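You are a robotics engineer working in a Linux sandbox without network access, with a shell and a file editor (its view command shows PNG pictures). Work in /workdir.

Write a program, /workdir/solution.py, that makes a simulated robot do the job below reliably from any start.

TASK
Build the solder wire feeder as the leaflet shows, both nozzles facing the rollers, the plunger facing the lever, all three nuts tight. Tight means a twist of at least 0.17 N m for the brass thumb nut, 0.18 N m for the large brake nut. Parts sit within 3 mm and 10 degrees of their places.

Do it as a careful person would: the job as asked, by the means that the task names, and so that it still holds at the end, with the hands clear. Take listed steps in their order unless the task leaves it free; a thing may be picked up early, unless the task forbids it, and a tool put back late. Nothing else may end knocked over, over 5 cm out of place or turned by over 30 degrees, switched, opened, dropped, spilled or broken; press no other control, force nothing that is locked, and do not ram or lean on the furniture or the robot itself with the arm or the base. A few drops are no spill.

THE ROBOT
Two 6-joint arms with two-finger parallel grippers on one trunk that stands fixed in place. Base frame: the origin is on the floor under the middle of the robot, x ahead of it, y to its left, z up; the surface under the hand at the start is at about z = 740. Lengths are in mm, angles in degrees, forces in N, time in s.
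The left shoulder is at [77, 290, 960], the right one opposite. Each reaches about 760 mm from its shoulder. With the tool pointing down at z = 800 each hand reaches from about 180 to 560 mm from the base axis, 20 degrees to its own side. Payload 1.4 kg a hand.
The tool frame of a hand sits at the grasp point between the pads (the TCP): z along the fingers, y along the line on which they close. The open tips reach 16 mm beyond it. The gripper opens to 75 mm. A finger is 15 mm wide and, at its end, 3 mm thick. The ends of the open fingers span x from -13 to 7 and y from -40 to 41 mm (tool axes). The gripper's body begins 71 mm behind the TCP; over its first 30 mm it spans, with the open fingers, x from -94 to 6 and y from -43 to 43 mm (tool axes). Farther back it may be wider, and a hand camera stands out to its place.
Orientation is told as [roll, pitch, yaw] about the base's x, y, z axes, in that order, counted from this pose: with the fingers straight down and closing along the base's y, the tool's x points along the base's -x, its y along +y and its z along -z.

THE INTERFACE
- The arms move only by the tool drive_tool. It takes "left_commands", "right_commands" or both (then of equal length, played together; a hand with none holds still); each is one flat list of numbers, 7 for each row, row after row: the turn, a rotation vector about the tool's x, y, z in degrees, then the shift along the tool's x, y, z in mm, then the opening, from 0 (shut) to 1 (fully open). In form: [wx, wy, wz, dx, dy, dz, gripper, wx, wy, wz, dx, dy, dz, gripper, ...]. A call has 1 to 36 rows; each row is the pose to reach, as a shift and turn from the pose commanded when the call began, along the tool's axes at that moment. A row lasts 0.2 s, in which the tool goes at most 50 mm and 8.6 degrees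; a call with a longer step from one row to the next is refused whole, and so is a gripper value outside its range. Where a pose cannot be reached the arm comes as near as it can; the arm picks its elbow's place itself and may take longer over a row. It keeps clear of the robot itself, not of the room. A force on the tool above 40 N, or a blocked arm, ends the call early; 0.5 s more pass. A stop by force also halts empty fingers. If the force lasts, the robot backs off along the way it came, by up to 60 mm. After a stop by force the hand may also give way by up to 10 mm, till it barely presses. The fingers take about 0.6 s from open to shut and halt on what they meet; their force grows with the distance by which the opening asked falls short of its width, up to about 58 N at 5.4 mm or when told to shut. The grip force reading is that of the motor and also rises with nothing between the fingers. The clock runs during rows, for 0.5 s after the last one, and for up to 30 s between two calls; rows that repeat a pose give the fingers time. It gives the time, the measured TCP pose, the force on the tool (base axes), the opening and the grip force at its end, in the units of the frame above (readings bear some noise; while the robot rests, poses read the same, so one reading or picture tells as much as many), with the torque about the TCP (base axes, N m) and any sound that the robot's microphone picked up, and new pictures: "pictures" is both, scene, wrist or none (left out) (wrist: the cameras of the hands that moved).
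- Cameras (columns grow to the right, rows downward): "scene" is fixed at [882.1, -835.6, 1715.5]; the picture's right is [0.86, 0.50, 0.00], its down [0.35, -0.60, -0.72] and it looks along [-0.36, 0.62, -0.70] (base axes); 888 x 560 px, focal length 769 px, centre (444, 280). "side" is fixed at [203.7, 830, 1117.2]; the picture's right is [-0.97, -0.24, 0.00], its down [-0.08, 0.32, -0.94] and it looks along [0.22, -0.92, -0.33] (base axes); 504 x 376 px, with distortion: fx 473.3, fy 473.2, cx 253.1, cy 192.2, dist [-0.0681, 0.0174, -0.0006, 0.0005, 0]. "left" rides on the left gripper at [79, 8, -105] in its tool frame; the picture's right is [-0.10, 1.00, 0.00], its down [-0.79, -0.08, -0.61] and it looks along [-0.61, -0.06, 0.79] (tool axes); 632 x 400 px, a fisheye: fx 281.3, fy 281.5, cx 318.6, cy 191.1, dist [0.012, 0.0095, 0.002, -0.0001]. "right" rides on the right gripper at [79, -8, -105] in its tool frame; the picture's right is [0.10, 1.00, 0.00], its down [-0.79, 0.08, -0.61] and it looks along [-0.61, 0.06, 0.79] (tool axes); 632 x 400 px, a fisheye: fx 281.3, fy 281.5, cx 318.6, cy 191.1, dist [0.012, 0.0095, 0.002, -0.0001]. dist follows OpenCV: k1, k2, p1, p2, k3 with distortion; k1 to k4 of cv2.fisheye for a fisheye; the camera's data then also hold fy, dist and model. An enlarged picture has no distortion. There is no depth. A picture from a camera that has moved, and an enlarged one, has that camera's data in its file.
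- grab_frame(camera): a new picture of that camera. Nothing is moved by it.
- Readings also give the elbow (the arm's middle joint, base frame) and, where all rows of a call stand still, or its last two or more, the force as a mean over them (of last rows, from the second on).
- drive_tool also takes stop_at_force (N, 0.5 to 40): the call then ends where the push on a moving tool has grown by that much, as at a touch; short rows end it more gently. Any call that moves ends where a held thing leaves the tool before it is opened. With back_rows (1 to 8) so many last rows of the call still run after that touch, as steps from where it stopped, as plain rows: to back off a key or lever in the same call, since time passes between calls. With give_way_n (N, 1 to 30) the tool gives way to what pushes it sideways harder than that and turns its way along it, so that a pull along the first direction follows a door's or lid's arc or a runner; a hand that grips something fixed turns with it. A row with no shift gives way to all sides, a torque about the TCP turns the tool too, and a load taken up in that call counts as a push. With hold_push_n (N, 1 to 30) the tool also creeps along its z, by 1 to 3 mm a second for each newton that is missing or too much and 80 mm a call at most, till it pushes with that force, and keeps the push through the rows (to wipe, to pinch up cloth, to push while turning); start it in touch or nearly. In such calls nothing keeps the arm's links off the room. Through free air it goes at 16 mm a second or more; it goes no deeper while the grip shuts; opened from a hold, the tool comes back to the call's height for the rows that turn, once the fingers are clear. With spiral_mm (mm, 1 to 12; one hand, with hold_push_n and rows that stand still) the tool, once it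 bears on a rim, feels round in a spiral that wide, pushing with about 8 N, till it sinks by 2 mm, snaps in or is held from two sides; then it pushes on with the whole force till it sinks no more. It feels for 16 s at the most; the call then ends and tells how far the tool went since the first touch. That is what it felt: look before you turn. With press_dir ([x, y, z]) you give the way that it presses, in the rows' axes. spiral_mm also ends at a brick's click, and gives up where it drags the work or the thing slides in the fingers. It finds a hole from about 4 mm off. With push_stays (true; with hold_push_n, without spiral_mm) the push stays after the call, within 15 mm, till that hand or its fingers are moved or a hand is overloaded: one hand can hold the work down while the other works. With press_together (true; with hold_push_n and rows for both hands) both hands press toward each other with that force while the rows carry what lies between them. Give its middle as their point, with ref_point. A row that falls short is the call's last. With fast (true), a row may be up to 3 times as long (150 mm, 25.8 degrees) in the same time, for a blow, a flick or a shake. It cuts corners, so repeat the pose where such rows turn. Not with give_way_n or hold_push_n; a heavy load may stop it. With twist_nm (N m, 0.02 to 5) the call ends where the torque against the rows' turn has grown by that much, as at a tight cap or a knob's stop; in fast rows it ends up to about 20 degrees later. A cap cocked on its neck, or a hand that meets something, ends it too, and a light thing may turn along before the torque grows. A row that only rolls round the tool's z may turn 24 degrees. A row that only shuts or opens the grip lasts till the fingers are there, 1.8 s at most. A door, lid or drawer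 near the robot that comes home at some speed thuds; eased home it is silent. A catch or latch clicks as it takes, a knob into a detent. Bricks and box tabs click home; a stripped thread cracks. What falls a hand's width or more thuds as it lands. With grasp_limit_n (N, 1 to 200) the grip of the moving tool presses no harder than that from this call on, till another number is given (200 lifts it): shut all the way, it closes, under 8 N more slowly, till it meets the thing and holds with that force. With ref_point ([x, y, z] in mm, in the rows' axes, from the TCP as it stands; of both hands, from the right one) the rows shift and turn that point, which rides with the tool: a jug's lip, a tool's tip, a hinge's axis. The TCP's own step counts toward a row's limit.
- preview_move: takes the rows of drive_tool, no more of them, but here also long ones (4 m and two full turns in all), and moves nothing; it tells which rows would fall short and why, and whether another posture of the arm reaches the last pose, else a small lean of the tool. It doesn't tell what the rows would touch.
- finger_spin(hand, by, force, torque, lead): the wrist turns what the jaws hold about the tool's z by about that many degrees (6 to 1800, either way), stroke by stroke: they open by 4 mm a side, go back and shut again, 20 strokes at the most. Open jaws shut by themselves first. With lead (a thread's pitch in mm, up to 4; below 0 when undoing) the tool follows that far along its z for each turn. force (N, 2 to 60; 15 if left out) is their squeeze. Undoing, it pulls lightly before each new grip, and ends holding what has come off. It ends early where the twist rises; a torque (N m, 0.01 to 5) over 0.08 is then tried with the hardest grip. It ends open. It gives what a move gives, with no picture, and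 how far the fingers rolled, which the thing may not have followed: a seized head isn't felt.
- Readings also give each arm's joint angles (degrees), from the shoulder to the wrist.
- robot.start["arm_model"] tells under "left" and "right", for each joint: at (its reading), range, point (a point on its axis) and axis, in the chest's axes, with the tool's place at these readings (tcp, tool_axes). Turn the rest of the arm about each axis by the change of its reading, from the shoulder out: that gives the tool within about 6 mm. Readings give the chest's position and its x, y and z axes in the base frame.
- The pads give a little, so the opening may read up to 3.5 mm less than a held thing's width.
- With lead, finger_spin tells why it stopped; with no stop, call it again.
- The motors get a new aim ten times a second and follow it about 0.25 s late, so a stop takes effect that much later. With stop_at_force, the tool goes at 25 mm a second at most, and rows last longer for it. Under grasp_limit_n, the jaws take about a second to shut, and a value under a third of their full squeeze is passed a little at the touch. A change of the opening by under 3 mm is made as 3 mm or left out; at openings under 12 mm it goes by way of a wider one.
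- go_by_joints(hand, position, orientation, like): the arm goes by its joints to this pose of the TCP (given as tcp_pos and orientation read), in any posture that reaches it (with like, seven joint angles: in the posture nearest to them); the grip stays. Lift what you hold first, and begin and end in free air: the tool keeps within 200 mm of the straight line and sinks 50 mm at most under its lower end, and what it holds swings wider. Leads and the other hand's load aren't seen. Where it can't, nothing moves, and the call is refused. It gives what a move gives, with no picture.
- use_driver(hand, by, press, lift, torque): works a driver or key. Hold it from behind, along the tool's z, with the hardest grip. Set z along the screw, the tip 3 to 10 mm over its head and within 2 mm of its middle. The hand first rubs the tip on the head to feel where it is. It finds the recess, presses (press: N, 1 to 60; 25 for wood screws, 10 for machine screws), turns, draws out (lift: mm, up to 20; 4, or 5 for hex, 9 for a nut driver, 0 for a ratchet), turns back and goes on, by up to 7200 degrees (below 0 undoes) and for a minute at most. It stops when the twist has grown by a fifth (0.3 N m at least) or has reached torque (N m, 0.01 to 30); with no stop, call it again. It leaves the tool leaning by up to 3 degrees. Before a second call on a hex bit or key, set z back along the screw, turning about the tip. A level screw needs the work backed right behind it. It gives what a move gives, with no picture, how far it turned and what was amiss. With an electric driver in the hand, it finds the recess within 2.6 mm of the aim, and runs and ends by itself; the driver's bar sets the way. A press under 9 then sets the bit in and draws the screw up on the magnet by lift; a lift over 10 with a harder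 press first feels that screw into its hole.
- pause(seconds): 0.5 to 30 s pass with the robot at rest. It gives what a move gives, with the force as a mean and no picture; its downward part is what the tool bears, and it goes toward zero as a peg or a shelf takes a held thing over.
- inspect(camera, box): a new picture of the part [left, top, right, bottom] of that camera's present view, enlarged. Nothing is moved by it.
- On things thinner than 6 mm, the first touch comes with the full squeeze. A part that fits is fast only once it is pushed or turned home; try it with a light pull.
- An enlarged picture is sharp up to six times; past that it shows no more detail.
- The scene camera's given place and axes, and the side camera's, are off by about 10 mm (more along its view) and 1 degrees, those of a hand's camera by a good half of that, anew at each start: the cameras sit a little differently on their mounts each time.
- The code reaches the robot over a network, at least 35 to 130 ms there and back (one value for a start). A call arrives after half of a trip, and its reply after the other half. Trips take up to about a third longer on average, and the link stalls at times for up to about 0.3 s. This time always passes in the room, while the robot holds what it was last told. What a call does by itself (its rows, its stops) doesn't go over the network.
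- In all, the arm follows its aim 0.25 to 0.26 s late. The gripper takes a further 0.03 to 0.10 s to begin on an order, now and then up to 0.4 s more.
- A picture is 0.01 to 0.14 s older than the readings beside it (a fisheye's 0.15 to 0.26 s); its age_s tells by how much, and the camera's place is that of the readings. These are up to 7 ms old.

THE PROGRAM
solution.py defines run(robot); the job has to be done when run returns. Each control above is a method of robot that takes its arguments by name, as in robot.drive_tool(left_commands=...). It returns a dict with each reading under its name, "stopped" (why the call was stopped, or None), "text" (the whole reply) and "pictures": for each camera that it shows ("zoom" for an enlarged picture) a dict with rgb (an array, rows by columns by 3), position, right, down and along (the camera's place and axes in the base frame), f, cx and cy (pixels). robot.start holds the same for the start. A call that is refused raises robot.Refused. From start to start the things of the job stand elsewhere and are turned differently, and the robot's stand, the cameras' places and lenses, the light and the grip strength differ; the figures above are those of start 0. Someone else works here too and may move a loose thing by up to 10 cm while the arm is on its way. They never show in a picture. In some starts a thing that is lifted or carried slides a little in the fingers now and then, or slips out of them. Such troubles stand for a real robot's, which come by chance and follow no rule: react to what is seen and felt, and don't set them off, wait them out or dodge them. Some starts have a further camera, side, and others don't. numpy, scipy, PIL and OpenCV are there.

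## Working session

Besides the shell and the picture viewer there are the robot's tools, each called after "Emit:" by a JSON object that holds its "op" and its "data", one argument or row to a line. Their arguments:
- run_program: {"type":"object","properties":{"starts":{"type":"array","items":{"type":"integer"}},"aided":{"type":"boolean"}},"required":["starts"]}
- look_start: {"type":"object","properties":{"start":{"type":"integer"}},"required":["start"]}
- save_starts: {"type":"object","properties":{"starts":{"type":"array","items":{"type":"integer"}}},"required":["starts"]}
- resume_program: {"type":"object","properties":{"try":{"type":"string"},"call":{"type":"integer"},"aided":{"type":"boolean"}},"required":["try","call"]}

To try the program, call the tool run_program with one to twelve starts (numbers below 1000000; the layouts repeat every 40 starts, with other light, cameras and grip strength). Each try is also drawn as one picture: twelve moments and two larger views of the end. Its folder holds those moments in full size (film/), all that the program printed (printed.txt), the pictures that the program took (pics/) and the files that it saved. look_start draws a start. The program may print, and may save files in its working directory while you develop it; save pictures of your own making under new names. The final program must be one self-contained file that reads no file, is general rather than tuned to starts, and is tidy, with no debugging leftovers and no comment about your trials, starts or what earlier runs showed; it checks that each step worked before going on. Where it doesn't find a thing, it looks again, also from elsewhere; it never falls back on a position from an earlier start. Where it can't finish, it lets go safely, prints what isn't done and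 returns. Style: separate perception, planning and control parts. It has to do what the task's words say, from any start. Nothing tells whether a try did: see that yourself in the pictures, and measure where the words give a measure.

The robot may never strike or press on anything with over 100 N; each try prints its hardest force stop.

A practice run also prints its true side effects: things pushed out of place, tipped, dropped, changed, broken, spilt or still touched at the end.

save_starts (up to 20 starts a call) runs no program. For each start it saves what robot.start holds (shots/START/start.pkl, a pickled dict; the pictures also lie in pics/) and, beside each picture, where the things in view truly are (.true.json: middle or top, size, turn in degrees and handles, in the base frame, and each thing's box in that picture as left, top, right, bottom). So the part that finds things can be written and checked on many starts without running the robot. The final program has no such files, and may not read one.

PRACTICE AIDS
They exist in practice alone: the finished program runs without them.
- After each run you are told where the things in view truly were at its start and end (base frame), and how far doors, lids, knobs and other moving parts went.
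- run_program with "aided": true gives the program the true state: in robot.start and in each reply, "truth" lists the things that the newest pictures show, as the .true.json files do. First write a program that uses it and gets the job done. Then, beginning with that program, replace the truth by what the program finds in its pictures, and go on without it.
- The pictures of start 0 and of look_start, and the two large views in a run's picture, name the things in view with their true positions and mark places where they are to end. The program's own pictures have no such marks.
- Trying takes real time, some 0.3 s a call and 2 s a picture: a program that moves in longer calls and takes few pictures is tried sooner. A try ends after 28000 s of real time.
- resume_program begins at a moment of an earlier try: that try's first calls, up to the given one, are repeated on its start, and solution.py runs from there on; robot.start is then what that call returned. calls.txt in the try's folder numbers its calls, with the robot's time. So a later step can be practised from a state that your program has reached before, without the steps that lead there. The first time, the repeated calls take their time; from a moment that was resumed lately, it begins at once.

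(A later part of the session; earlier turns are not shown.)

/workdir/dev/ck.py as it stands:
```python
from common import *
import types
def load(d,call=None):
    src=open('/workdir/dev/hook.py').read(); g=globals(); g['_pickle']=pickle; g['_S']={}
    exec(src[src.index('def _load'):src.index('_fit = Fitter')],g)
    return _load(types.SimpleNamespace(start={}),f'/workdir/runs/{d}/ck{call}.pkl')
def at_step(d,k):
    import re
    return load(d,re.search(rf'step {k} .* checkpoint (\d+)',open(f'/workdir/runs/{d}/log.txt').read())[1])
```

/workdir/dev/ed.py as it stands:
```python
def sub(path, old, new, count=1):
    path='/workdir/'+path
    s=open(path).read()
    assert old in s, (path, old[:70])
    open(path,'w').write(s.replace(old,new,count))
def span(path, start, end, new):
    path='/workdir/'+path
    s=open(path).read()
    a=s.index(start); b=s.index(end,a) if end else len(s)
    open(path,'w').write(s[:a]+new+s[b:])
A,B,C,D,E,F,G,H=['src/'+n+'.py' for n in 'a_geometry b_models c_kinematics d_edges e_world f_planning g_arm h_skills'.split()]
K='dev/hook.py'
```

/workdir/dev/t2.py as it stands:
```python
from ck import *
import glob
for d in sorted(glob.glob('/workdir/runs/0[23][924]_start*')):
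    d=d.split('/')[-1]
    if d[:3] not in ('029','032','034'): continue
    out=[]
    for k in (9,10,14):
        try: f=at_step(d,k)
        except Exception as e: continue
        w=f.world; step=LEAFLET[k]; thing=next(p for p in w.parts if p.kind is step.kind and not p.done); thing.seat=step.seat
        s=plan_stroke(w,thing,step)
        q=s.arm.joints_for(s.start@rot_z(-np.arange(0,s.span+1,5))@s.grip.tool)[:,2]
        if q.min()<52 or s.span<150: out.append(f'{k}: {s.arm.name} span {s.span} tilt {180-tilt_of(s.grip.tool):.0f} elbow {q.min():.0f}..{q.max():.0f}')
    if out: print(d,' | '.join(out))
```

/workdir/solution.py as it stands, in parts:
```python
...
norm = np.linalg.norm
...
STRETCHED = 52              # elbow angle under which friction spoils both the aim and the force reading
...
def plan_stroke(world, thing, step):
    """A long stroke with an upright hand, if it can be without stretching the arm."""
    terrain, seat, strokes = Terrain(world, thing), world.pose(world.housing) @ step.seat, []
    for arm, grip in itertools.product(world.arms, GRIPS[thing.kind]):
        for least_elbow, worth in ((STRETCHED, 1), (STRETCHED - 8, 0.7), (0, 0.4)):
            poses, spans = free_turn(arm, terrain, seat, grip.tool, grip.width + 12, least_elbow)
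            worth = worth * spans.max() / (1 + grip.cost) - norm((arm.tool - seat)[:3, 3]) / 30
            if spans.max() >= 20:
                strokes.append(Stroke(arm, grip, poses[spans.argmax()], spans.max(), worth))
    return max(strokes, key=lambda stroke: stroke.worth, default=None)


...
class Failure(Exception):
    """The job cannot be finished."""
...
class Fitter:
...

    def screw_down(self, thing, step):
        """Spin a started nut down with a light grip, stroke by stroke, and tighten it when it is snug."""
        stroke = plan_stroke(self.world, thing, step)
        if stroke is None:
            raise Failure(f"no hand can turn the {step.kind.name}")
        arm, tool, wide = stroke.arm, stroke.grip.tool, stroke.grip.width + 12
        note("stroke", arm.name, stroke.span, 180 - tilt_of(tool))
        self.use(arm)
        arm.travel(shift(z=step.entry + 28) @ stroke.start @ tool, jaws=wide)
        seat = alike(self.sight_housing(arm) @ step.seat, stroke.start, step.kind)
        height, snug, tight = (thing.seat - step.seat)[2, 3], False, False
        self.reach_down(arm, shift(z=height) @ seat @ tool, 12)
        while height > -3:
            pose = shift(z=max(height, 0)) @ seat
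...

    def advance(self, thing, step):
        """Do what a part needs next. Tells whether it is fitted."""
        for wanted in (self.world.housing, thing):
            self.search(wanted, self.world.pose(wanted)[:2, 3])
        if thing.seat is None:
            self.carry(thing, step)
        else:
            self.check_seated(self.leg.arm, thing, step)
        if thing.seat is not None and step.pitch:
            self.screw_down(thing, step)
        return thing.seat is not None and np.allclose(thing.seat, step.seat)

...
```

```bash
cd /workdir/dev; cat > e34.py <<'E'
from ed import *
sub(F,'''((STRETCHED, 1), (STRETCHED - 8, 0.7), (0, 0.4)):''','''((STRETCHED, 1), (STRETCHED - 4, 0.7), (STRETCHED - 10, 0.3), (0, 0.15)):''')
sub(F,'''            worth = worth * spans.max() / (1 + grip.cost) - norm((arm.tool - seat)[:3, 3]) / 30
''','''            worth *= spans.max() / (1 + grip.cost + thing.misses[arm, grip])
            worth -= norm((arm.tool - seat)[:3, 3]) / 30
''')
sub(H,'''    def screw_down(self, thing, step):
        """Spin a started nut down with a light grip, stroke by stroke, and tighten it when it is snug."""
        stroke = plan_stroke(self.world, thing, step)
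        if stroke is None:
            raise Failure(f"no hand can turn the {step.kind.name}")
''','''    def screw_down(self, stroke, thing, step):
        """Spin a started nut down with a light grip, stroke by stroke, and tighten it when it is snug."""
''')
sub(H,'''    def advance(self''','''    def fasten(self, thing, step):
        """Screw a started nut tight, with the hand that is best placed for it."""
        stroke = plan_stroke(self.world, thing, step)
        if stroke is None:
            raise Failure(f"no hand can turn the {step.kind.name}")
        try:
            self.screw_down(stroke, thing, step)
        except Setback:
            thing.misses[stroke.arm, stroke.grip] += 1
            raise

    def advance(self''')
sub(H,'''            self.screw_down(thing, step)
''','''            self.fasten(thing, step)
''')
E
PYTHONPATH=. python3 e34.py; cd ..; dev/build.sh; cd dev; python3 t2.py; cd ..; cp -r src src_035; dev/build.sh final; awk 'length>120' solution.py | head; grep -n "note(" solution.py | head -3; sed -n 1,40p solution.py
```

```text
built 2158 lines
029_start239 10: right span 135 tilt 30 elbow 52..83
029_start262 14: left span 120 tilt 30 elbow 53..77
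029_start263 10: right span 135 tilt 30 elbow 52..83
032_start266 10: left span 130 tilt 30 elbow 54..82
032_start268 14: left span 145 tilt 20 elbow 53..70
032_start272 14: right span 220 tilt 10 elbow 49..49
032_start274 14: left span 90 tilt 0 elbow 63..87
032_start275 10: right span 130 tilt 30 elbow 56..83
032_start279 10: right span 130 tilt 30 elbow 55..83
032_start287 9: left span 120 tilt 20 elbow 54..67 | 10: left span 105 tilt 38 elbow 53..81
032_start301 14: left span 100 tilt 38 elbow 53..78
032_start303 10: right span 135 tilt 30 elbow 53..83
034_start322 9: right span 125 tilt 20 elbow 52..67 | 10: left span 125 tilt 30 elbow 56..81
034_start323 9: right span 135 tilt 30 elbow 54..84
034_start328 10: right span 140 tilt 30 elbow 54..84
034_start330 10: left span 90 tilt 10 elbow 113..137
034_start336 14: right span 220 tilt 10 elbow 52..52
034_start337 10: right span 145 tilt 20 elbow 53..71
034_start358 14: right span 135 tilt 20 elbow 52..69
built 1998 lines
"""Builds the solder wire feeder in the leaflet's order and tightens its three nuts.

Perception fits edge models of the parts to enlarged pictures of the hand cameras, and learns from the same pictures
how the arms' readings err. Planning picks an arm, a grip and, if need be, a resting place for each part. Control
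carries the part, lines it up with its pins by sight, pushes or screws it home, and looks whether it sits right.
"""

import copy
import itertools
from collections import Counter
from dataclasses import dataclass
from functools import cache, cached_property

import cv2
import numpy as np
from scipy.spatial import ConvexHull
from scipy.spatial.transform import Rotation

# =============================================================================
# Geometry: poses are 4x4 matrices, lengths in mm, angles in degrees
# =============================================================================

inv = np.linalg.inv
norm = np.linalg.norm


def shift(x=0.0, y=0.0, z=0.0):
    pose = np.eye(4)
    pose[:3, 3] = x, y, z
    return pose


def _turn(i, j, angle):
    pose = np.tile(np.eye(4), np.shape(angle) + (1, 1))
    c, s = np.cos(np.radians(angle)), np.sin(np.radians(angle))
    pose[..., i, i], pose[..., i, j], pose[..., j, i], pose[..., j, j] = c, -s, s, c
    return pose


def rot_x(angle):
```

Emit:
{"op": "run_program", "data": {
  "starts": [339,340,349,350,351,353,355,367,377,381,382,394]
}}

```text
start 339: the program ran to its end; ended at 1193 s after 678 calls; force stops 0; side effects: none; picture: runs/035_start339/film.png
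truly, at the start (base frame, mm): feeder housing middle [362.0, 40.0, 787.0], turned 58.0 degrees; drive roller middle [335.0, -170.0, 751.0], turned -95.0 degrees; pinch lever middle [448.0, -215.0, 756.0], turned -95.0 degrees; pinch roller middle [330.0, -230.0, 751.0], turned -95.0 degrees; spring block middle [435.0, -329.0, 754.0], turned -95.0 degrees; wire guide middle [397.0, -181.0, 755.0], turned -5.0 degrees; wire guide middle [391.0, -250.0, 755.0], turned -5.0 degrees; spacer sleeve middle [325.0, -290.0, 757.0], turned -95.0 degrees; spacer sleeve middle [321.0, -335.0, 757.0], turned -95.0 degrees; amber roller cover middle [594.0, 98.0, 754.0], turned -78.0 degrees; brake disc middle [415.0, 322.0, 748.0], turned -90.0 degrees; small solder spool middle [515.0, 390.0, 760.0], turned -90.0 degrees; pressure collar middle [416.0, 252.0, 749.0], turned -90.0 degrees; brass thumb nut middle [515.0, 307.0, 751.0], turned 90.0 degrees; brass thumb nut middle [516.0, 247.0, 751.0], turned 90.0 degrees; large brake nut middle [415.0, 392.0, 751.0], turned 90.0 degrees
truly, at the end (base frame, mm): feeder housing middle [362.0, 40.0, 787.0], turned 57.0 degrees; drive roller middle [396.0, 65.0, 789.0], turned -32.0 degrees; pinch lever middle [372.0, 81.0, 786.0], turned -122.0 degrees; pinch roller middle [372.0, 81.0, 789.0], turned -126.0 degrees; spring block middle [336.0, 59.0, 784.0], turned 58.0 degrees; wire guide middle [400.0, 98.0, 785.0], turned -120.0 degrees; wire guide middle [369.0, 49.0, 785.0], turned 58.0 degrees; spacer sleeve middle [365.0, 9.0, 787.0], turned -58.0 degrees; spacer sleeve middle [405.0, 139.0, 787.0], turned -1.0 degrees; amber roller cover middle [384.0, 73.0, 803.0], turned -123.0 degrees; brake disc middle [298.0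, -24.0, 778.0], turned -143.0 degrees; small solder spool middle [298.0, -23.0, 799.0], turned -153.0 degrees; pressure collar middle [298.0, -23.0, 820.0], turned -130.0 degrees; brass thumb nut middle [404.0, 138.0, 813.0], turned 36.0 degrees; brass thumb nut middle [365.0, 10.0, 813.0], turned 27.0 degrees; large brake nut middle [298.0, -24.0, 832.0], turned 1.0 degrees
Setback: the cover did not come up in the fingers.
The feeder is built and its three nuts are tight.

start 340: the program ran to its end; ended at 1261 s after 732 calls; force stops 0; side effects: none; picture: runs/035_start340/film.png
truly, at the start (base frame, mm): feeder housing middle [425.0, -8.0, 787.0], turned 146.0 degrees; drive roller middle [545.0, -218.0, 751.0], turned -87.0 degrees; pinch lever middle [663.0, -247.0, 756.0], turned -87.0 degrees; pinch roller middle [548.0, -278.0, 751.0], turned -87.0 degrees; spring block middle [666.0, -362.0, 754.0], turned -87.0 degrees; wire guide middle [608.0, -220.0, 755.0], turned 3.0 degrees; wire guide middle [612.0, -290.0, 755.0], turned 3.0 degrees; spacer sleeve middle [551.0, -338.0, 757.0], turned -87.0 degrees; spacer sleeve middle [553.0, -383.0, 757.0], turned -87.0 degrees; amber roller cover middle [617.0, -68.0, 754.0], turned -96.0 degrees; brake disc middle [445.0, 327.0, 748.0], turned -91.0 degrees; small solder spool middle [547.0, 393.0, 760.0], turned -91.0 degrees; pressure collar middle [444.0, 257.0, 749.0], turned -91.0 degrees; brass thumb nut middle [545.0, 310.0, 751.0], turned 89.0 degrees; brass thumb nut middle [544.0, 250.0, 751.0], turned 89.0 degrees; large brake nut middle [447.0, 397.0, 751.0], turned 89.0 degrees
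truly, at the end (base frame, mm): feeder housing middle [426.0, -8.0, 787.0], turned 144.0 degrees; drive roller middle [402.0, 27.0, 789.0], turned -36.0 degrees; pinch lever middle [386.0, 4.0, 786.0], turned -35.0 degrees; pinch roller middle [386.0, 4.0, 789.0], turned -41.0 degrees; spring block middle [405.0, -32.0, 784.0], turned 144.0 degrees; wire guide middle [417.0, -1.0, 785.0], turned 144.0 degrees; wire guide middle [370.0, 33.0, 785.0], turned -36.0 degrees; spacer sleeve middle [329.0, 39.0, 787.0], turned -40.0 degrees; spacer sleeve middle [456.0, -8.0, 787.0], turned -43.0 degrees; amber roller cover middle [393.0, 17.0, 803.0], turned 144.0 degrees; brake disc middle [486.0, -75.0, 778.0], turned -113.0 degrees; small solder spool middle [486.0, -76.0, 799.0], turned -150.0 degrees; pressure collar middle [486.0, -75.0, 820.0], turned -127.0 degrees; brass thumb nut middle [329.0, 40.0, 813.0], turned 14.0 degrees; brass thumb nut middle [456.0, -7.0, 813.0], turned 23.0 degrees; large brake nut middle [486.0, -75.0, 832.0], turned -2.0 degrees
Setback: the spring block is not where it was.
The feeder is built and its three nuts are tight.

start 349: the program ran to its end; ended at 1161 s after 692 calls; force stops 0; side effects: none; picture: runs/035_start349/film.png
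truly, at the start (base frame, mm): feeder housing middle [451.0, -85.0, 787.0], turned 99.0 degrees; drive roller middle [395.0, -324.0, 751.0], turned -93.0 degrees; pinch lever middle [509.0, -365.0, 756.0], turned -93.0 degrees; pinch roller middle [392.0, -384.0, 751.0], turned -93.0 degrees; spring block middle [501.0, -479.0, 754.0], turned -93.0 degrees; wire guide middle [457.0, -332.0, 755.0], turned -3.0 degrees; wire guide middle [454.0, -402.0, 755.0], turned -3.0 degrees; spacer sleeve middle [389.0, -444.0, 757.0], turned -93.0 degrees; spacer sleeve middle [387.0, -489.0, 757.0], turned -93.0 degrees; amber roller cover middle [575.0, -69.0, 754.0], turned -82.0 degrees; brake disc middle [491.0, 270.0, 748.0], turned -103.0 degrees; small solder spool middle [604.0, 314.0, 760.0], turned -103.0 degrees; pressure collar middle [476.0, 202.0, 749.0], turned -103.0 degrees; brass thumb nut middle [586.0, 233.0, 751.0], turned 77.0 degrees; brass thumb nut middle [572.0, 175.0, 751.0], turned 77.0 degrees; large brake nut middle [507.0, 338.0, 751.0], turned 77.0 degrees
truly, at the end (base frame, mm): feeder housing middle [450.0, -86.0, 787.0], turned 99.0 degrees; drive roller middle [459.0, -44.0, 789.0], turned -81.0 degrees; pinch lever middle [430.0, -48.0, 786.0], turned -82.0 degrees; pinch roller middle [430.0, -49.0, 789.0], turned -62.0 degrees; spring block middle [418.0, -88.0, 784.0], turned 99.0 degrees; wire guide middle [449.0, -75.0, 785.0], turned 99.0 degrees; wire guide middle [440.0, -18.0, 785.0], turned -82.0 degrees; spacer sleeve middle [472.0, -107.0, 787.0], turned -44.0 degrees; spacer sleeve middle [417.0, 16.0, 787.0], turned -22.0 degrees; amber roller cover middle [445.0, -46.0, 803.0], turned -81.0 degrees; brake disc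 middle [444.0, -176.0, 778.0], turned -145.0 degrees; small solder spool middle [444.0, -176.0, 799.0], turned -155.0 degrees; pressure collar middle [444.0, -175.0, 820.0], turned -142.0 degrees; brass thumb nut middle [472.0, -107.0, 813.0], turned 14.0 degrees; brass thumb nut middle [417.0, 17.0, 813.0], turned 24.0 degrees; large brake nut middle [444.0, -176.0, 832.0], turned -1.0 degrees
Setback: the pinch lever is not where it was.
The feeder is built and its three nuts are tight.

start 350: the program ran to its end; ended at 1501 s after 837 calls; force stops 0; side effects: none; picture: runs/035_start350/film.png
truly, at the start (base frame, mm): feeder housing middle [372.0, -64.0, 787.0], turned -72.0 degrees; drive roller middle [364.0, -262.0, 751.0], turned -90.0 degrees; pinch lever middle [480.0, -297.0, 756.0], turned -90.0 degrees; pinch roller middle [364.0, -322.0, 751.0], turned -90.0 degrees; spring block middle [478.0, -412.0, 754.0], turned -90.0 degrees; wire guide middle [427.0, -267.0, 755.0], turned 0.0 degrees; wire guide middle [427.0, -337.0, 755.0], turned 0.0 degrees; spacer sleeve middle [364.0, -382.0, 757.0], turned -90.0 degrees; spacer sleeve middle [365.0, -427.0, 757.0], turned -90.0 degrees; amber roller cover middle [513.0, -103.0, 754.0], turned -86.0 degrees; brake disc middle [455.0, 271.0, 748.0], turned -102.0 degrees; small solder spool middle [567.0, 318.0, 760.0], turned -102.0 degrees; pressure collar middle [441.0, 203.0, 749.0], turned -102.0 degrees; brass thumb nut middle [550.0, 236.0, 751.0], turned 78.0 degrees; brass thumb nut middle [538.0, 178.0, 751.0], turned 78.0 degrees; large brake nut middle [469.0, 340.0, 751.0], turned 78.0 degrees
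truly, at the end (base frame, mm): feeder housing middle [372.0, -65.0, 787.0], turned -72.0 degrees; drive roller middle [369.0, -107.0, 789.0], turned -72.0 degrees; pinch lever middle [397.0, -99.0, 786.0], turned -72.0 degrees; pinch roller middle [397.0, -99.0, 789.0], turned -61.0 degrees; spring block middle [403.0, -56.0, 784.0], turned -73.0 degrees; wire guide middle [375.0, -75.0, 785.0], turned -72.0 degrees; wire guide middle [393.0, -130.0, 785.0], turned 107.0 degrees; spacer sleeve middle [421.0, -160.0, 787.0], turned -61.0 degrees; spacer sleeve middle [347.0, -47.0, 787.0], turned -32.0 degrees; amber roller cover middle [383.0, -105.0, 803.0], turned -72.0 degrees; brake disc middle [363.0, 26.0, 778.0], turned -145.0 degrees; small solder spool middle [364.0, 26.0, 799.0], turned -147.0 degrees; pressure collar middle [364.0, 25.0, 820.0], turned -134.0 degrees; brass thumb nut middle [421.0, -160.0, 813.0], turned -10.0 degrees; brass thumb nut middle [347.0, -47.0, 813.0], turned 8.0 degrees; large brake nut middle [364.0, 25.0, 832.0], turned 1.0 degrees
Setback: the wire guide is not where it was.
Setback: the wire guide is not where it was.
Setback: the wire guide is not where it was.
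Setback: the wire guide is not where it was.
Setback: the fingers met something on their way down.
The feeder is built and its three nuts are tight.

start 351: the program ran to its end; ended at 1156 s after 696 calls; force stops 0; side effects: none; picture: runs/035_start351/film.png
truly, at the start (base frame, mm): feeder housing middle [318.0, 33.0, 787.0], turned 25.0 degrees; drive roller middle [382.0, -227.0, 751.0], turned -63.0 degrees; pinch lever middle [501.0, -206.0, 756.0], turned -63.0 degrees; pinch roller middle [409.0, -280.0, 751.0], turned -63.0 degrees; spring block middle [551.0, -310.0, 754.0], turned -63.0 degrees; wire guide middle [441.0, -203.0, 755.0], turned 27.0 degrees; wire guide middle [472.0, -265.0, 755.0], turned 27.0 degrees; spacer sleeve middle [436.0, -334.0, 757.0], turned -63.0 degrees; spacer sleeve middle [456.0, -374.0, 757.0], turned -63.0 degrees; amber roller cover middle [575.0, 14.0, 754.0], turned -97.0 degrees; brake disc middle [346.0, 291.0, 748.0], turned -81.0 degrees; small solder spool middle [435.0, 374.0, 760.0], turned -81.0 degrees; pressure collar middle [357.0, 222.0, 749.0], turned -81.0 degrees; brass thumb nut middle [447.0, 292.0, 751.0], turned 99.0 degrees; brass thumb nut middle [456.0, 232.0, 751.0], turned 99.0 degrees; large brake nut middle [335.0, 360.0, 751.0], turned 99.0 degrees
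truly, at the end (base frame, mm): feeder housing middle [318.0, 33.0, 787.0], turned 25.0 degrees; drive roller middle [360.0, 36.0, 789.0], turned -65.0 degrees; pinch lever middle [348.0, 63.0, 786.0], turned 25.0 degrees; pinch roller middle [348.0, 63.0, 789.0], turned 29.0 degrees; spring block middle [306.0, 63.0, 784.0], turned 25.0 degrees; wire guide middle [380.0, 62.0, 785.0], turned -155.0 degrees; wire guide middle [327.0, 37.0, 785.0], turned 25.0 degrees; spacer sleeve middle [304.0, 7.0, 787.0], turned 1.0 degrees; spacer sleeve middle [407.0, 94.0, 787.0], turned 3.0 degrees; amber roller cover middle [356.0, 50.0, 803.0], turned -156.0 degrees; brake disc middle [229.0, 15.0, 778.0], turned -136.0 degrees; small solder spool middle [229.0, 14.0, 799.0], turned -145.0 degrees; pressure collar middle [229.0, 14.0, 820.0], turned -125.0 degrees; brass thumb nut middle [303.0, 6.0, 813.0], turned 26.0 degrees; brass thumb nut middle [406.0, 93.0, 813.0], turned 54.0 degrees; large brake nut middle [229.0, 14.0, 832.0], turned 4.0 degrees
Setback: the drive roller does not lie as expected.
Setback: the spring block does not lie as expected.
The feeder is built and its three nuts are tight.

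start 353: the program ran to its end; ended at 1521 s after 872 calls; force stops 0; side effects: none; picture: runs/035_start353/film.png
truly, at the start (base frame, mm): feeder housing middle [394.0, 52.0, 787.0], turned -60.0 degrees; drive roller middle [413.0, -147.0, 751.0], turned -100.0 degrees; pinch lever middle [521.0, -201.0, 756.0], turned -100.0 degrees; pinch roller middle [402.0, -206.0, 751.0], turned -100.0 degrees; spring block middle [498.0, -314.0, 754.0], turned -100.0 degrees; wire guide middle [474.0, -162.0, 755.0], turned -10.0 degrees; wire guide middle [462.0, -231.0, 755.0], turned -10.0 degrees; spacer sleeve middle [392.0, -265.0, 757.0], turned -100.0 degrees; spacer sleeve middle [384.0, -309.0, 757.0], turned -100.0 degrees; amber roller cover middle [580.0, 72.0, 754.0], turned -104.0 degrees; brake disc middle [342.0, 379.0, 748.0], turned -73.0 degrees; small solder spool middle [418.0, 473.0, 760.0], turned -73.0 degrees; pressure collar middle [363.0, 312.0, 749.0], turned -73.0 degrees; brass thumb nut middle [442.0, 394.0, 751.0], turned 107.0 degrees; brass thumb nut middle [460.0, 337.0, 751.0], turned 107.0 degrees; large brake nut middle [322.0, 446.0, 751.0], turned 107.0 degrees
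truly, at the end (base frame, mm): feeder housing middle [394.0, 52.0, 787.0], turned -60.0 degrees; drive roller middle [402.0, 11.0, 789.0], turned -59.0 degrees; pinch lever middle [427.0, 25.0, 786.0], turned -60.0 degrees; pinch roller middle [427.0, 25.0, 789.0], turned -80.0 degrees; spring block middle [423.0, 68.0, 784.0], turned -60.0 degrees; wire guide middle [429.0, -7.0, 785.0], turned 120.0 degrees; wire guide middle [399.0, 43.0, 785.0], turned -60.0 degrees; spacer sleeve middle [366.0, 65.0, 787.0], turned -59.0 degrees; spacer sleeve middle [463.0, -30.0, 787.0], turned -71.0 degrees; amber roller cover middle [415.0, 17.0, 803.0], turned -60.0 degrees; brake disc middle [367.0, 138.0, 778.0], turned -126.0 degrees; small solder spool middle [367.0, 139.0, 799.0], turned -134.0 degrees; pressure collar middle [367.0, 139.0, 820.0], turned -114.0 degrees; brass thumb nut middle [463.0, -30.0, 813.0], turned 15.0 degrees; brass thumb nut middle [366.0, 64.0, 813.0], turned 28.0 degrees; large brake nut middle [367.0, 139.0, 832.0], turned 20.0 degrees
Setback: the spacer sleeve is not where it was.
The feeder is built and its three nuts are tight.

start 355: the program ran to its end; ended at 2114 s after 1010 calls; force stops 1, the hardest at 40 N; side effects: none; picture: runs/035_start355/film.png
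truly, at the start (base frame, mm): feeder housing middle [429.0, -128.0, 787.0], turned 26.0 degrees; drive roller middle [477.0, -305.0, 751.0], turned -101.0 degrees; pinch lever middle [584.0, -361.0, 756.0], turned -101.0 degrees; pinch roller middle [465.0, -363.0, 751.0], turned -101.0 degrees; spring block middle [559.0, -474.0, 754.0], turned -101.0 degrees; wire guide middle [537.0, -322.0, 755.0], turned -11.0 degrees; wire guide middle [524.0, -390.0, 755.0], turned -11.0 degrees; spacer sleeve middle [453.0, -422.0, 757.0], turned -101.0 degrees; spacer sleeve middle [445.0, -466.0, 757.0], turned -101.0 degrees; amber roller cover middle [620.0, -153.0, 754.0], turned -95.0 degrees; brake disc middle [362.0, 180.0, 748.0], turned -79.0 degrees; small solder spool middle [448.0, 265.0, 760.0], turned -79.0 degrees; pressure collar middle [375.0, 111.0, 749.0], turned -79.0 degrees; brass thumb nut middle [463.0, 183.0, 751.0], turned 101.0 degrees; brass thumb nut middle [474.0, 124.0, 751.0], turned 101.0 degrees; large brake nut middle [349.0, 248.0, 751.0], turned 101.0 degrees
truly, at the end (base frame, mm): feeder housing middle [429.0, -128.0, 787.0], turned 27.0 degrees; drive roller middle [470.0, -123.0, 789.0], turned -63.0 degrees; pinch lever middle [458.0, -98.0, 786.0], turned -153.0 degrees; pinch roller middle [458.0, -98.0, 789.0], turned 8.0 degrees; spring block middle [416.0, -99.0, 784.0], turned 27.0 degrees; wire guide middle [438.0, -123.0, 785.0], turned 27.0 degrees; wire guide middle [490.0, -97.0, 785.0], turned -154.0 degrees; spacer sleeve middle [516.0, -65.0, 787.0], turned -55.0 degrees; spacer sleeve middle [416.0, -155.0, 787.0], turned -64.0 degrees; amber roller cover middle [466.0, -110.0, 803.0], turned -154.0 degrees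; brake disc middle [342.0, -150.0, 778.0], turned 140.0 degrees; small solder spool middle [342.0, -150.0, 799.0], turned -138.0 degrees; pressure collar middle [342.0, -150.0, 820.0], turned -108.0 degrees; brass thumb nut middle [415.0, -155.0, 813.0], turned 35.0 degrees; brass thumb nut middle [515.0, -64.0, 813.0], turned 35.0 degrees; large brake nut middle [341.0, -150.0, 832.0], turned 24.0 degrees
Setback: the wire guide has slipped.
Setback: the wire guide is not where it was.
Setback: the wire guide is not where it was.
Setback: the housing is not where it was.
Setback: the housing is not where it was.
Setback: the housing is not where it was.
Setback: the housing is not where it was.
Setback: the housing is not where it was.
Setback: the housing is not where it was.
The feeder is built and its three nuts are tight.

start 367: the program ran to its end; ended at 1645 s after 852 calls; force stops 0; side effects: none; picture: runs/035_start367/film.png
truly, at the start (base frame, mm): feeder housing middle [494.0, 27.0, 787.0], turned 24.0 degrees; drive roller middle [487.0, -215.0, 751.0], turned -53.0 degrees; pinch lever middle [601.0, -174.0, 756.0], turned -53.0 degrees; pinch roller middle [523.0, -263.0, 751.0], turned -53.0 degrees; spring block middle [668.0, -267.0, 754.0], turned -53.0 degrees; wire guide middle [541.0, -181.0, 755.0], turned 37.0 degrees; wire guide middle [583.0, -237.0, 755.0], turned 37.0 degrees; spacer sleeve middle [559.0, -311.0, 757.0], turned -53.0 degrees; spacer sleeve middle [587.0, -347.0, 757.0], turned -53.0 degrees; amber roller cover middle [689.0, 94.0, 754.0], turned -100.0 degrees; brake disc middle [473.0, 341.0, 748.0], turned -64.0 degrees; small solder spool middle [533.0, 446.0, 760.0], turned -64.0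 degrees; pressure collar middle [504.0, 278.0, 749.0], turned -64.0 degrees; brass thumb nut middle [570.0, 372.0, 751.0], turned 116.0 degrees; brass thumb nut middle [596.0, 318.0, 751.0], turned 116.0 degrees; large brake nut middle [442.0, 404.0, 751.0], turned 116.0 degrees
truly, at the end (base frame, mm): feeder housing middle [494.0, 28.0, 787.0], turned 25.0 degrees; drive roller middle [536.0, 32.0, 789.0], turned -65.0 degrees; pinch lever middle [524.0, 58.0, 786.0], turned 25.0 degrees; pinch roller middle [524.0, 58.0, 789.0], turned -27.0 degrees; spring block middle [482.0, 59.0, 784.0], turned 25.0 degrees; wire guide middle [504.0, 33.0, 785.0], turned 24.0 degrees; wire guide middle [556.0, 57.0, 785.0], turned -155.0 degrees; spacer sleeve middle [479.0, 3.0, 787.0], turned -16.0 degrees; spacer sleeve middle [583.0, 89.0, 787.0], turned -19.0 degrees; amber roller cover middle [532.0, 46.0, 803.0], turned 24.0 degrees; brake disc middle [406.0, 10.0, 778.0], turned -111.0 degrees; small solder spool middle [405.0, 11.0, 799.0], turned -120.0 degrees; pressure collar middle [405.0, 10.0, 820.0], turned -99.0 degrees; brass thumb nut middle [582.0, 89.0, 813.0], turned 59.0 degrees; brass thumb nut middle [479.0, 2.0, 813.0], turned 43.0 degrees; large brake nut middle [405.0, 10.0, 832.0], turned 34.0 degrees
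The feeder is built and its three nuts are tight.

start 377: the program ran to its end; ended at 1242 s after 722 calls; force stops 0; side effects: none; picture: runs/035_start377/film.png
truly, at the start (base frame, mm): feeder housing middle [474.0, 30.0, 787.0], turned -74.0 degrees; drive roller middle [575.0, -215.0, 751.0], turned -92.0 degrees; pinch lever middle [689.0, -255.0, 756.0], turned -92.0 degrees; pinch roller middle [572.0, -275.0, 751.0], turned -92.0 degrees; spring block middle [682.0, -370.0, 754.0], turned -92.0 degrees; wire guide middle [637.0, -223.0, 755.0], turned -2.0 degrees; wire guide middle [634.0, -293.0, 755.0], turned -2.0 degrees; spacer sleeve middle [570.0, -335.0, 757.0], turned -92.0 degrees; spacer sleeve middle [568.0, -380.0, 757.0], turned -92.0 degrees; amber roller cover middle [637.0, 2.0, 754.0], turned -78.0 degrees; brake disc middle [421.0, 343.0, 748.0], turned -103.0 degrees; small solder spool middle [533.0, 388.0, 760.0], turned -103.0 degrees; pressure collar middle [405.0, 275.0, 749.0], turned -103.0 degrees; brass thumb nut middle [515.0, 307.0, 751.0], turned 77.0 degrees; brass thumb nut middle [502.0, 248.0, 751.0], turned 77.0 degrees; large brake nut middle [436.0, 411.0, 751.0], turned 77.0 degrees
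truly, at the end (base frame, mm): feeder housing middle [474.0, 31.0, 787.0], turned -74.0 degrees; drive roller middle [471.0, -11.0, 789.0], turned -74.0 degrees; pinch lever middle [499.0, -4.0, 786.0], turned -73.0 degrees; pinch roller middle [498.0, -4.0, 789.0], turned -57.0 degrees; spring block middle [506.0, 38.0, 784.0], turned -73.0 degrees; wire guide middle [493.0, -35.0, 785.0], turned 106.0 degrees; wire guide middle [477.0, 21.0, 785.0], turned -74.0 degrees; spacer sleeve middle [521.0, -66.0, 787.0], turned -57.0 degrees; spacer sleeve middle [450.0, 49.0, 787.0], turned -34.0 degrees; amber roller cover middle [485.0, -9.0, 803.0], turned -74.0 degrees; brake disc middle [469.0, 121.0, 778.0], turned -136.0 degrees; small solder spool middle [468.0, 121.0, 799.0], turned -136.0 degrees; pressure collar middle [469.0, 121.0, 820.0], turned -127.0 degrees; brass thumb nut middle [521.0, -66.0, 813.0], turned 12.0 degrees; brass thumb nut middle [450.0, 49.0, 813.0], turned 24.0 degrees; large brake nut middle [468.0, 121.0, 832.0], turned 11.0 degrees
The feeder is built and its three nuts are tight.

start 381: the program ran to its end; ended at 1480 s after 744 calls; force stops 0; side effects: none; picture: runs/035_start381/film.png
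truly, at the start (base frame, mm): feeder housing middle [460.0, 55.0, 787.0], turned 163.0 degrees; drive roller middle [366.0, -223.0, 751.0], turned -56.0 degrees; pinch lever middle [482.0, -187.0, 756.0], turned -56.0 degrees; pinch roller middle [400.0, -272.0, 751.0], turned -56.0 degrees; spring block middle [544.0, -283.0, 754.0], turned -56.0 degrees; wire guide middle [421.0, -191.0, 755.0], turned 34.0 degrees; wire guide middle [460.0, -249.0, 755.0], turned 34.0 degrees; spacer sleeve middle [433.0, -322.0, 757.0], turned -56.0 degrees; spacer sleeve middle [459.0, -359.0, 757.0], turned -56.0 degrees; amber roller cover middle [675.0, 95.0, 754.0], turned -88.0 degrees; brake disc middle [438.0, 322.0, 748.0], turned -69.0 degrees; small solder spool middle [507.0, 421.0, 760.0], turned -69.0 degrees; pressure collar middle [463.0, 256.0, 749.0], turned -69.0 degrees; brass thumb nut middle [537.0, 343.0, 751.0], turned 111.0 degrees; brass thumb nut middle [558.0, 287.0, 751.0], turned 111.0 degrees; large brake nut middle [413.0, 387.0, 751.0], turned 111.0 degrees
truly, at the end (base frame, mm): feeder housing middle [460.0, 55.0, 787.0], turned 163.0 degrees; drive roller middle [426.0, 80.0, 789.0], turned -17.0 degrees; pinch lever middle [418.0, 53.0, 786.0], turned -17.0 degrees; pinch roller middle [418.0, 53.0, 789.0], turned -1.0 degrees; spring block middle [449.0, 24.0, 784.0], turned 163.0 degrees; wire guide middle [450.0, 58.0, 785.0], turned 163.0 degrees; wire guide middle [394.0, 75.0, 785.0], turned -17.0 degrees; spacer sleeve middle [488.0, 65.0, 787.0], turned -7.0 degrees; spacer sleeve middle [354.0, 68.0, 787.0], turned 0.0 degrees; amber roller cover middle [422.0, 66.0, 803.0], turned -17.0 degrees; brake disc middle [540.0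, 10.0, 778.0], turned -76.0 degrees; small solder spool middle [540.0, 10.0, 799.0], turned -116.0 degrees; pressure collar middle [539.0, 10.0, 820.0], turned -96.0 degrees; brass thumb nut middle [489.0, 65.0, 813.0], turned 47.0 degrees; brass thumb nut middle [354.0, 68.0, 813.0], turned 44.0 degrees; large brake nut middle [539.0, 10.0, 832.0], turned 35.0 degrees
The feeder is built and its three nuts are tight.

start 382: the program ran to its end; ended at 1378 s after 729 calls; force stops 0; side effects: none; picture: runs/035_start382/film.png
truly, at the start (base frame, mm): feeder housing middle [433.0, 69.0, 787.0], turned -172.0 degrees; drive roller middle [384.0, -182.0, 751.0], turned -77.0 degrees; pinch lever middle [505.0, -190.0, 756.0], turned -77.0 degrees; pinch roller middle [397.0, -240.0, 751.0], turned -77.0 degrees; spring block middle [528.0, -303.0, 754.0], turned -77.0 degrees; wire guide middle [446.0, -173.0, 755.0], turned 13.0 degrees; wire guide middle [462.0, -241.0, 755.0], turned 13.0 degrees; spacer sleeve middle [411.0, -299.0, 757.0], turned -77.0 degrees; spacer sleeve middle [421.0, -343.0, 757.0], turned -77.0 degrees; amber roller cover middle [656.0, -76.0, 754.0], turned -73.0 degrees; brake disc middle [477.0, 354.0, 748.0], turned -68.0 degrees; small solder spool middle [544.0, 454.0, 760.0], turned -68.0 degrees; pressure collar middle [503.0, 289.0, 749.0], turned -68.0 degrees; brass thumb nut middle [575.0, 377.0, 751.0], turned 112.0 degrees; brass thumb nut middle [597.0, 321.0, 751.0], turned 112.0 degrees; large brake nut middle [451.0, 419.0, 751.0], turned 112.0 degrees
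truly, at the end (base frame, mm): feeder housing middle [434.0, 72.0, 787.0], turned -171.0 degrees; drive roller middle [392.0, 79.0, 789.0], turned -81.0 degrees; pinch lever middle [397.0, 51.0, 786.0], turned 10.0 degrees; pinch roller middle [397.0, 51.0, 789.0], turned 3.0 degrees; spring block middle [437.0, 40.0, 784.0], turned -171.0 degrees; wire guide middle [423.0, 70.0, 785.0], turned -171.0 degrees; wire guide middle [366.0, 61.0, 785.0], turned 9.0 degrees; spacer sleeve middle [454.0, 93.0, 787.0], turned -38.0 degrees; spacer sleeve middle [332.0, 37.0, 787.0], turned -20.0 degrees; amber roller cover middle [393.0, 66.0, 803.0], turned -171.0 degrees; brake disc middle [524.0, 66.0, 778.0], turned -119.0 degrees; small solder spool middle [524.0, 65.0, 799.0], turned -109.0 degrees; pressure collar middle [524.0, 66.0, 820.0], turned -90.0 degrees; brass thumb nut middle [455.0, 93.0, 813.0], turned 41.0 degrees; brass thumb nut middle [332.0, 37.0, 813.0], turned 40.0 degrees; large brake nut middle [524.0, 66.0, 832.0], turned 43.0 degrees
The feeder is built and its three nuts are tight.

start 394: the program ran to its end; ended at 1454 s after 868 calls; force stops 0; side effects: none; picture: runs/035_start394/film.png
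truly, at the start (base frame, mm): feeder housing middle [284.0, -65.0, 787.0], turned 38.0 degrees; drive roller middle [365.0, -326.0, 751.0], turned -76.0 degrees; pinch lever middle [486.0, -332.0, 756.0], turned -76.0 degrees; pinch roller middle [380.0, -384.0, 751.0], turned -76.0 degrees; spring block middle [512.0, -444.0, 754.0], turned -76.0 degrees; wire guide middle [428.0, -315.0, 755.0], turned 14.0 degrees; wire guide middle [445.0, -383.0, 755.0], turned 14.0 degrees; spacer sleeve middle [394.0, -442.0, 757.0], turned -76.0 degrees; spacer sleeve middle [405.0, -486.0, 757.0], turned -76.0 degrees; amber roller cover middle [526.0, -83.0, 754.0], turned -119.0 degrees; brake disc middle [353.0, 199.0, 748.0], turned -86.0 degrees; small solder spool middle [447.0, 274.0, 760.0], turned -86.0 degrees; pressure collar middle [358.0, 129.0, 749.0], turned -86.0 degrees; brass thumb nut middle [454.0, 192.0, 751.0], turned 94.0 degrees; brass thumb nut middle [458.0, 132.0, 751.0], turned 94.0 degrees; large brake nut middle [348.0, 269.0, 751.0], turned 94.0 degrees
truly, at the end (base frame, mm): feeder housing middle [285.0, -65.0, 787.0], turned 38.0 degrees; drive roller middle [325.0, -51.0, 789.0], turned -52.0 degrees; pinch lever middle [308.0, -29.0, 786.0], turned 38.0 degrees; pinch roller middle [307.0, -29.0, 789.0], turned 54.0 degrees; spring block middle [266.0, -38.0, 784.0], turned 38.0 degrees; wire guide middle [293.0, -58.0, 785.0], turned 38.0 degrees; wire guide middle [339.0, -22.0, 785.0], turned -142.0 degrees; spacer sleeve middle [358.0, 15.0, 787.0], turned 0.0 degrees; spacer sleeve middle [277.0, -94.0, 787.0], turned 0.0 degrees; amber roller cover middle [317.0, -41.0, 803.0], turned -142.0 degrees; brake disc middle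 [203.0, -102.0, 778.0], turned -49.0 degrees; small solder spool middle [203.0, -103.0, 799.0], turned 1.0 degrees; pressure collar middle [203.0, -103.0, 820.0], turned -110.0 degrees; brass thumb nut middle [357.0, 14.0, 813.0], turned 42.0 degrees; brass thumb nut middle [277.0, -94.0, 813.0], turned 23.0 degrees; large brake nut middle [203.0, -103.0, 832.0], turned 45.0 degrees
The feeder is built and its three nuts are tight.
```

```bash
cd /workdir; cp solution.py dev/solution_035.py; ls runs/035_start355 runs/035_start355/film; cat runs/035_start355/printed.txt | head -20; awk '{printf "%s", ($4=="inspect"?"i":"d"); if(NR%100==0) printf " %d %s\n",NR,$2}' runs/035_start355/calls.txt; echo;  awk '{printf "%s", ($4=="inspect"?"i":"d"); if(NR%100==0) printf " %d %s\n",NR,$2}' runs/035_start350/calls.txt
```

```text
runs/035_start355:
calls.txt
film
film.png
pics
printed.txt
solution.py

runs/035_start355/film:
00_0s.png
01_56s.png
02_106s.png
03_194s.png
04_316s.png
05_493s.png
06_720s.png
07_889s.png
08_1102s.png
09_1441s.png
10_1781s.png
11_2114s.png
Setback: the wire guide has slipped.
Setback: the wire guide is not where it was.
Setback: the wire guide is not where it was.
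Setback: the housing is not where it was.
Setback: the housing is not where it was.
Setback: the housing is not where it was.
Setback: the housing is not where it was.
Setback: the housing is not where it was.
Setback: the housing is not where it was.
The feeder is built and its three nuts are tight.
ddiiididididiidiiiiiiiiiiiiiiddiididididiidiiiiiiiiiddiiddiddidddidiidiidddiidiidddiididddiddidiidii 100 175.1
ddiidiidddiididdiddiddiidiidddiidiidddiiddiddidddiddiidiidddiidiidddiiddidddiddddddidiidiidiidiidddi 200 308.9
ididdiddiddidddddidddidddiddddiidididdiddiddidddddidddiidididddiddiddiddddddiddidddddddiddidddddiddd 300 547.4
iidididddidddddddiddidddddiddiddiddidddddddiddddidddidiidiidddiidiidiidddiididdiddidiidiidiidiidddii 400 729.6
diddiddidiidiiddiidiidddiididdiddidiidiiddiidiidddiiddiddiddidididddddiiddiidididdiddidididddddididi 500 950.2
iddiididddiddidddddidiidiiddiidiidddiiddiddddddddddddddddddddddddddddddddddddddddddddddddddddddddddd 600 1157.2
iidddidddiddidididddddiiddiididddiddidddidiidiiddiidiidddiididdddddddddddddddddddddddddddddddddddddd 700 1432.8
ddddddddddddddddddddddddddddddddddddddddiiddiddiddidididddddiiddiididddiddiddddidiidiidiidididdddiid 800 1711.2
diidididdiddddidididddddiiddiidididdiddiddiidiiddiiddiidddiiddiddidddidiidiiddiidiidiidddiiddddiddid 900 1899.0
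ddidiidiiddiidiidddiiddiddiddidiidiidddiidiidddiiddddidddddddddddddddddddddddddddddddddddddddddddddd 1000 2095.0
ddddddiidd
ddiiididididiidiiiiiiiiiddiididididiidiiiiiiiiiddiiddiddddiddddidiidiiddiidiidddiididddidddidiidiidd 100 178.9
iidiidddiididdddidddidiidiidiidiidddiididdiddidiidiidiidiidddiididddiddddidiidiidiidiidddiididddiidi 200 315.8
diddiddiddidddddddiddiddiddiddddddidddiidididdidddididdddiddiddddddiddidddddidddiidididdiddiddiddddi 300 563.7
ddiddddiddidddddidddiidididdidddiddiddddidddidddddiddidddddidddddiddidddiddiidiidddiidiidddiiddiddid 400 759.0
didiidiiddiidiidddiididdidddidiidiiddiidiidddiididdiddidiidiidddiidiidddiidddidddiddidiidiiddiidiidd 500 903.8
diiddidddddddddddddddddddddddddddddddddddddddddddddddddddddddddddddiididddiddidiidiiddiidiidddiidiid 600 1078.2
ddiiddddiddddddddddddddddddddddddddddddddddddddddddddddddddddddiidddidddidddidiidiidiidiidddiididdid 700 1273.8
dddidiidiiddiidiidddiididdiddidiidiiddiidiidddiididdiddidiidiiddiidiidddiiddiddddddddddddddddddddddd 800 1425.8
ddddddddddddddddddddddddddddddddddiid
```

View /workdir/runs/035_start355/film.png

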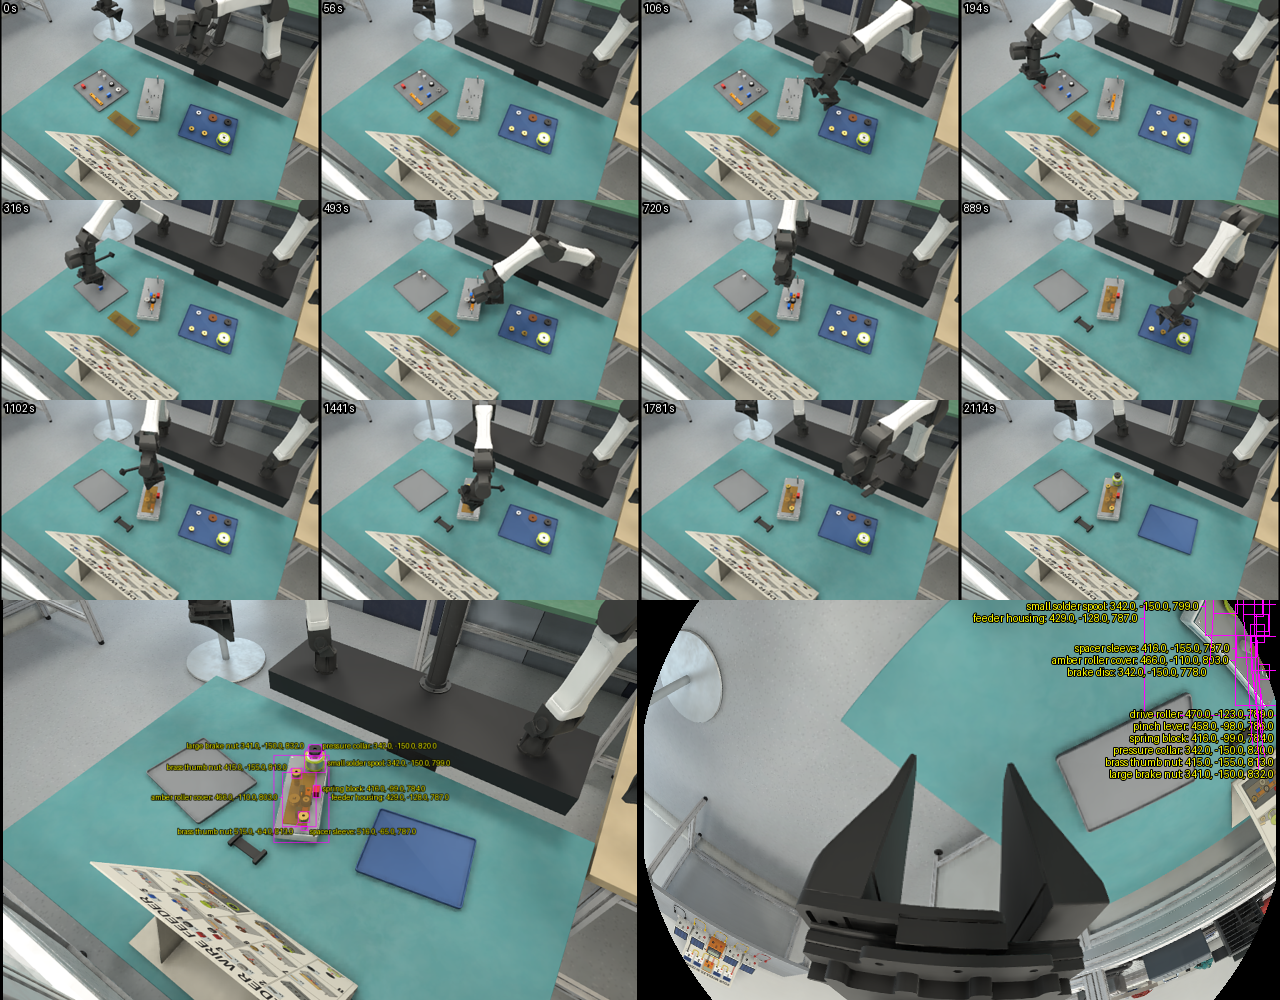

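```bash
cd /workdir; cmp solution.py dev/solution_035.py && echo same; awk '$4=="inspect" && ((NR>445&&NR<520)||(NR>600&&NR<650)||(NR>740&&NR<850)){printf "%d ",$1}' runs/035_start355/calls.txt; cd dev; python3 fv.py 4 0.45 035_start355 c456 c459 c461 c483 c486 c610 c613 c751
```

```text
same
446 447 451 452 455 458 461 463 465 471 472 475 476 478 480 483 486 488 490 496 498 500 501 504 505 507 511 514 601 602 606 610 613 615 617 623 624 627 628 630 634 637 641 643 644 646 647 741 742 745 748 751 753 755 761 762 765 766 768 772 775 780 782 783 785 786 788 789 791 793 798 799 802 803 805 807 810 815 817 819 825 826 829 830 832 834 837 840 843 844 846 847 Traceback (most recent call last):
  File "/workdir/dev/fv.py", line 29, in <module>
    if '_' in a: d=a; F=fits(d); continue
                        ~~~~^^^
  File "/workdir/dev/fv.py", line 8, in fits
    with open(f'/workdir/runs/{d}/fits.pkl','rb') as f:
         ~~~~^^^^^^^^^^^^^^^^^^^^^^^^^^^^^^^^^^^^
FileNotFoundError: [Errno 2] No such file or directory: '/workdir/runs/035_start355/fits.pkl'
```

View /workdir/dev/m.png

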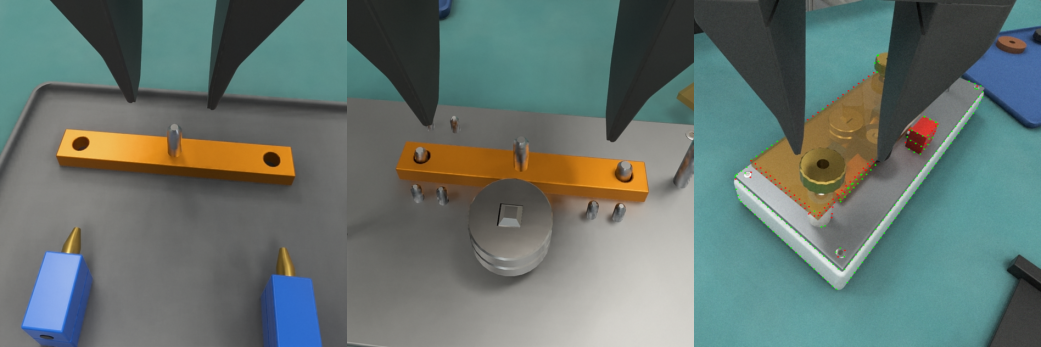

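```bash
cd /workdir/dev; sed -i "s|d=a; F=fits(d); continue|d=a; F=fits(d) if os.path.exists(f'/workdir/runs/{d}/fits.pkl') else {}; continue|" fv.py; python3 fv.py 4 0.5 035_start355 c458 c483 c610 c748 c785 c810 c514 c829
```

```text
(no output)
```

View /workdir/dev/m.png

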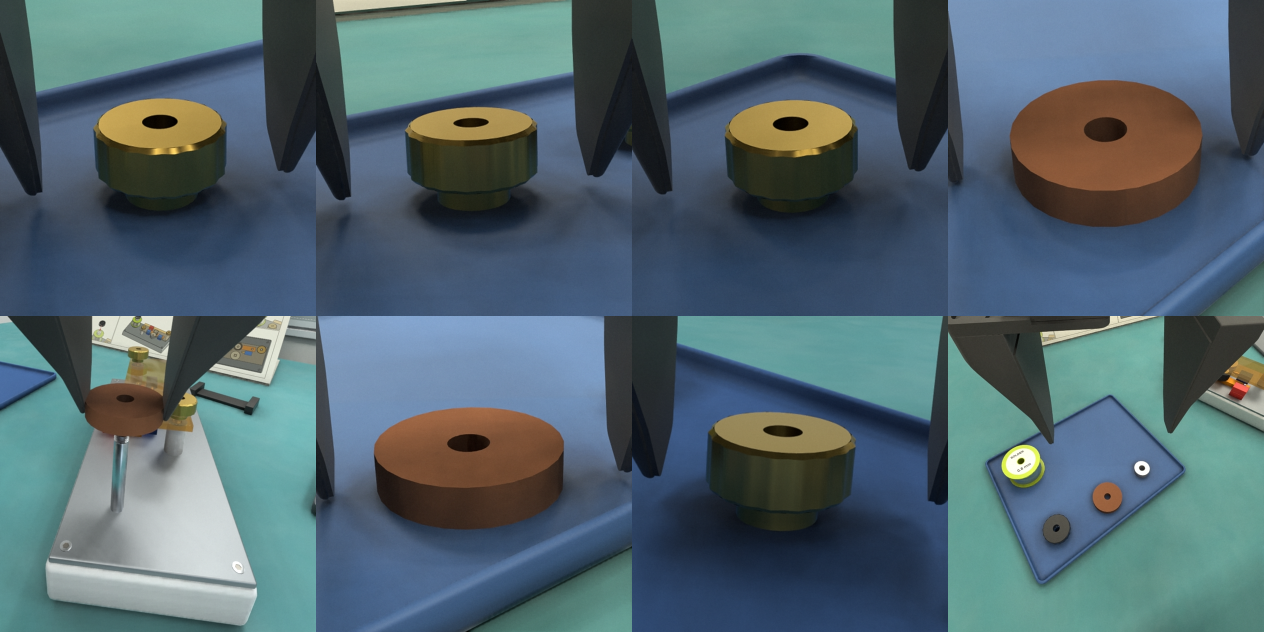

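```bash
cd /workdir/dev; python3 fv.py 4 0.5 035_start355 c463 c488 c615 c753 c791 c815 c817 c646
```

```text
(no output)
```

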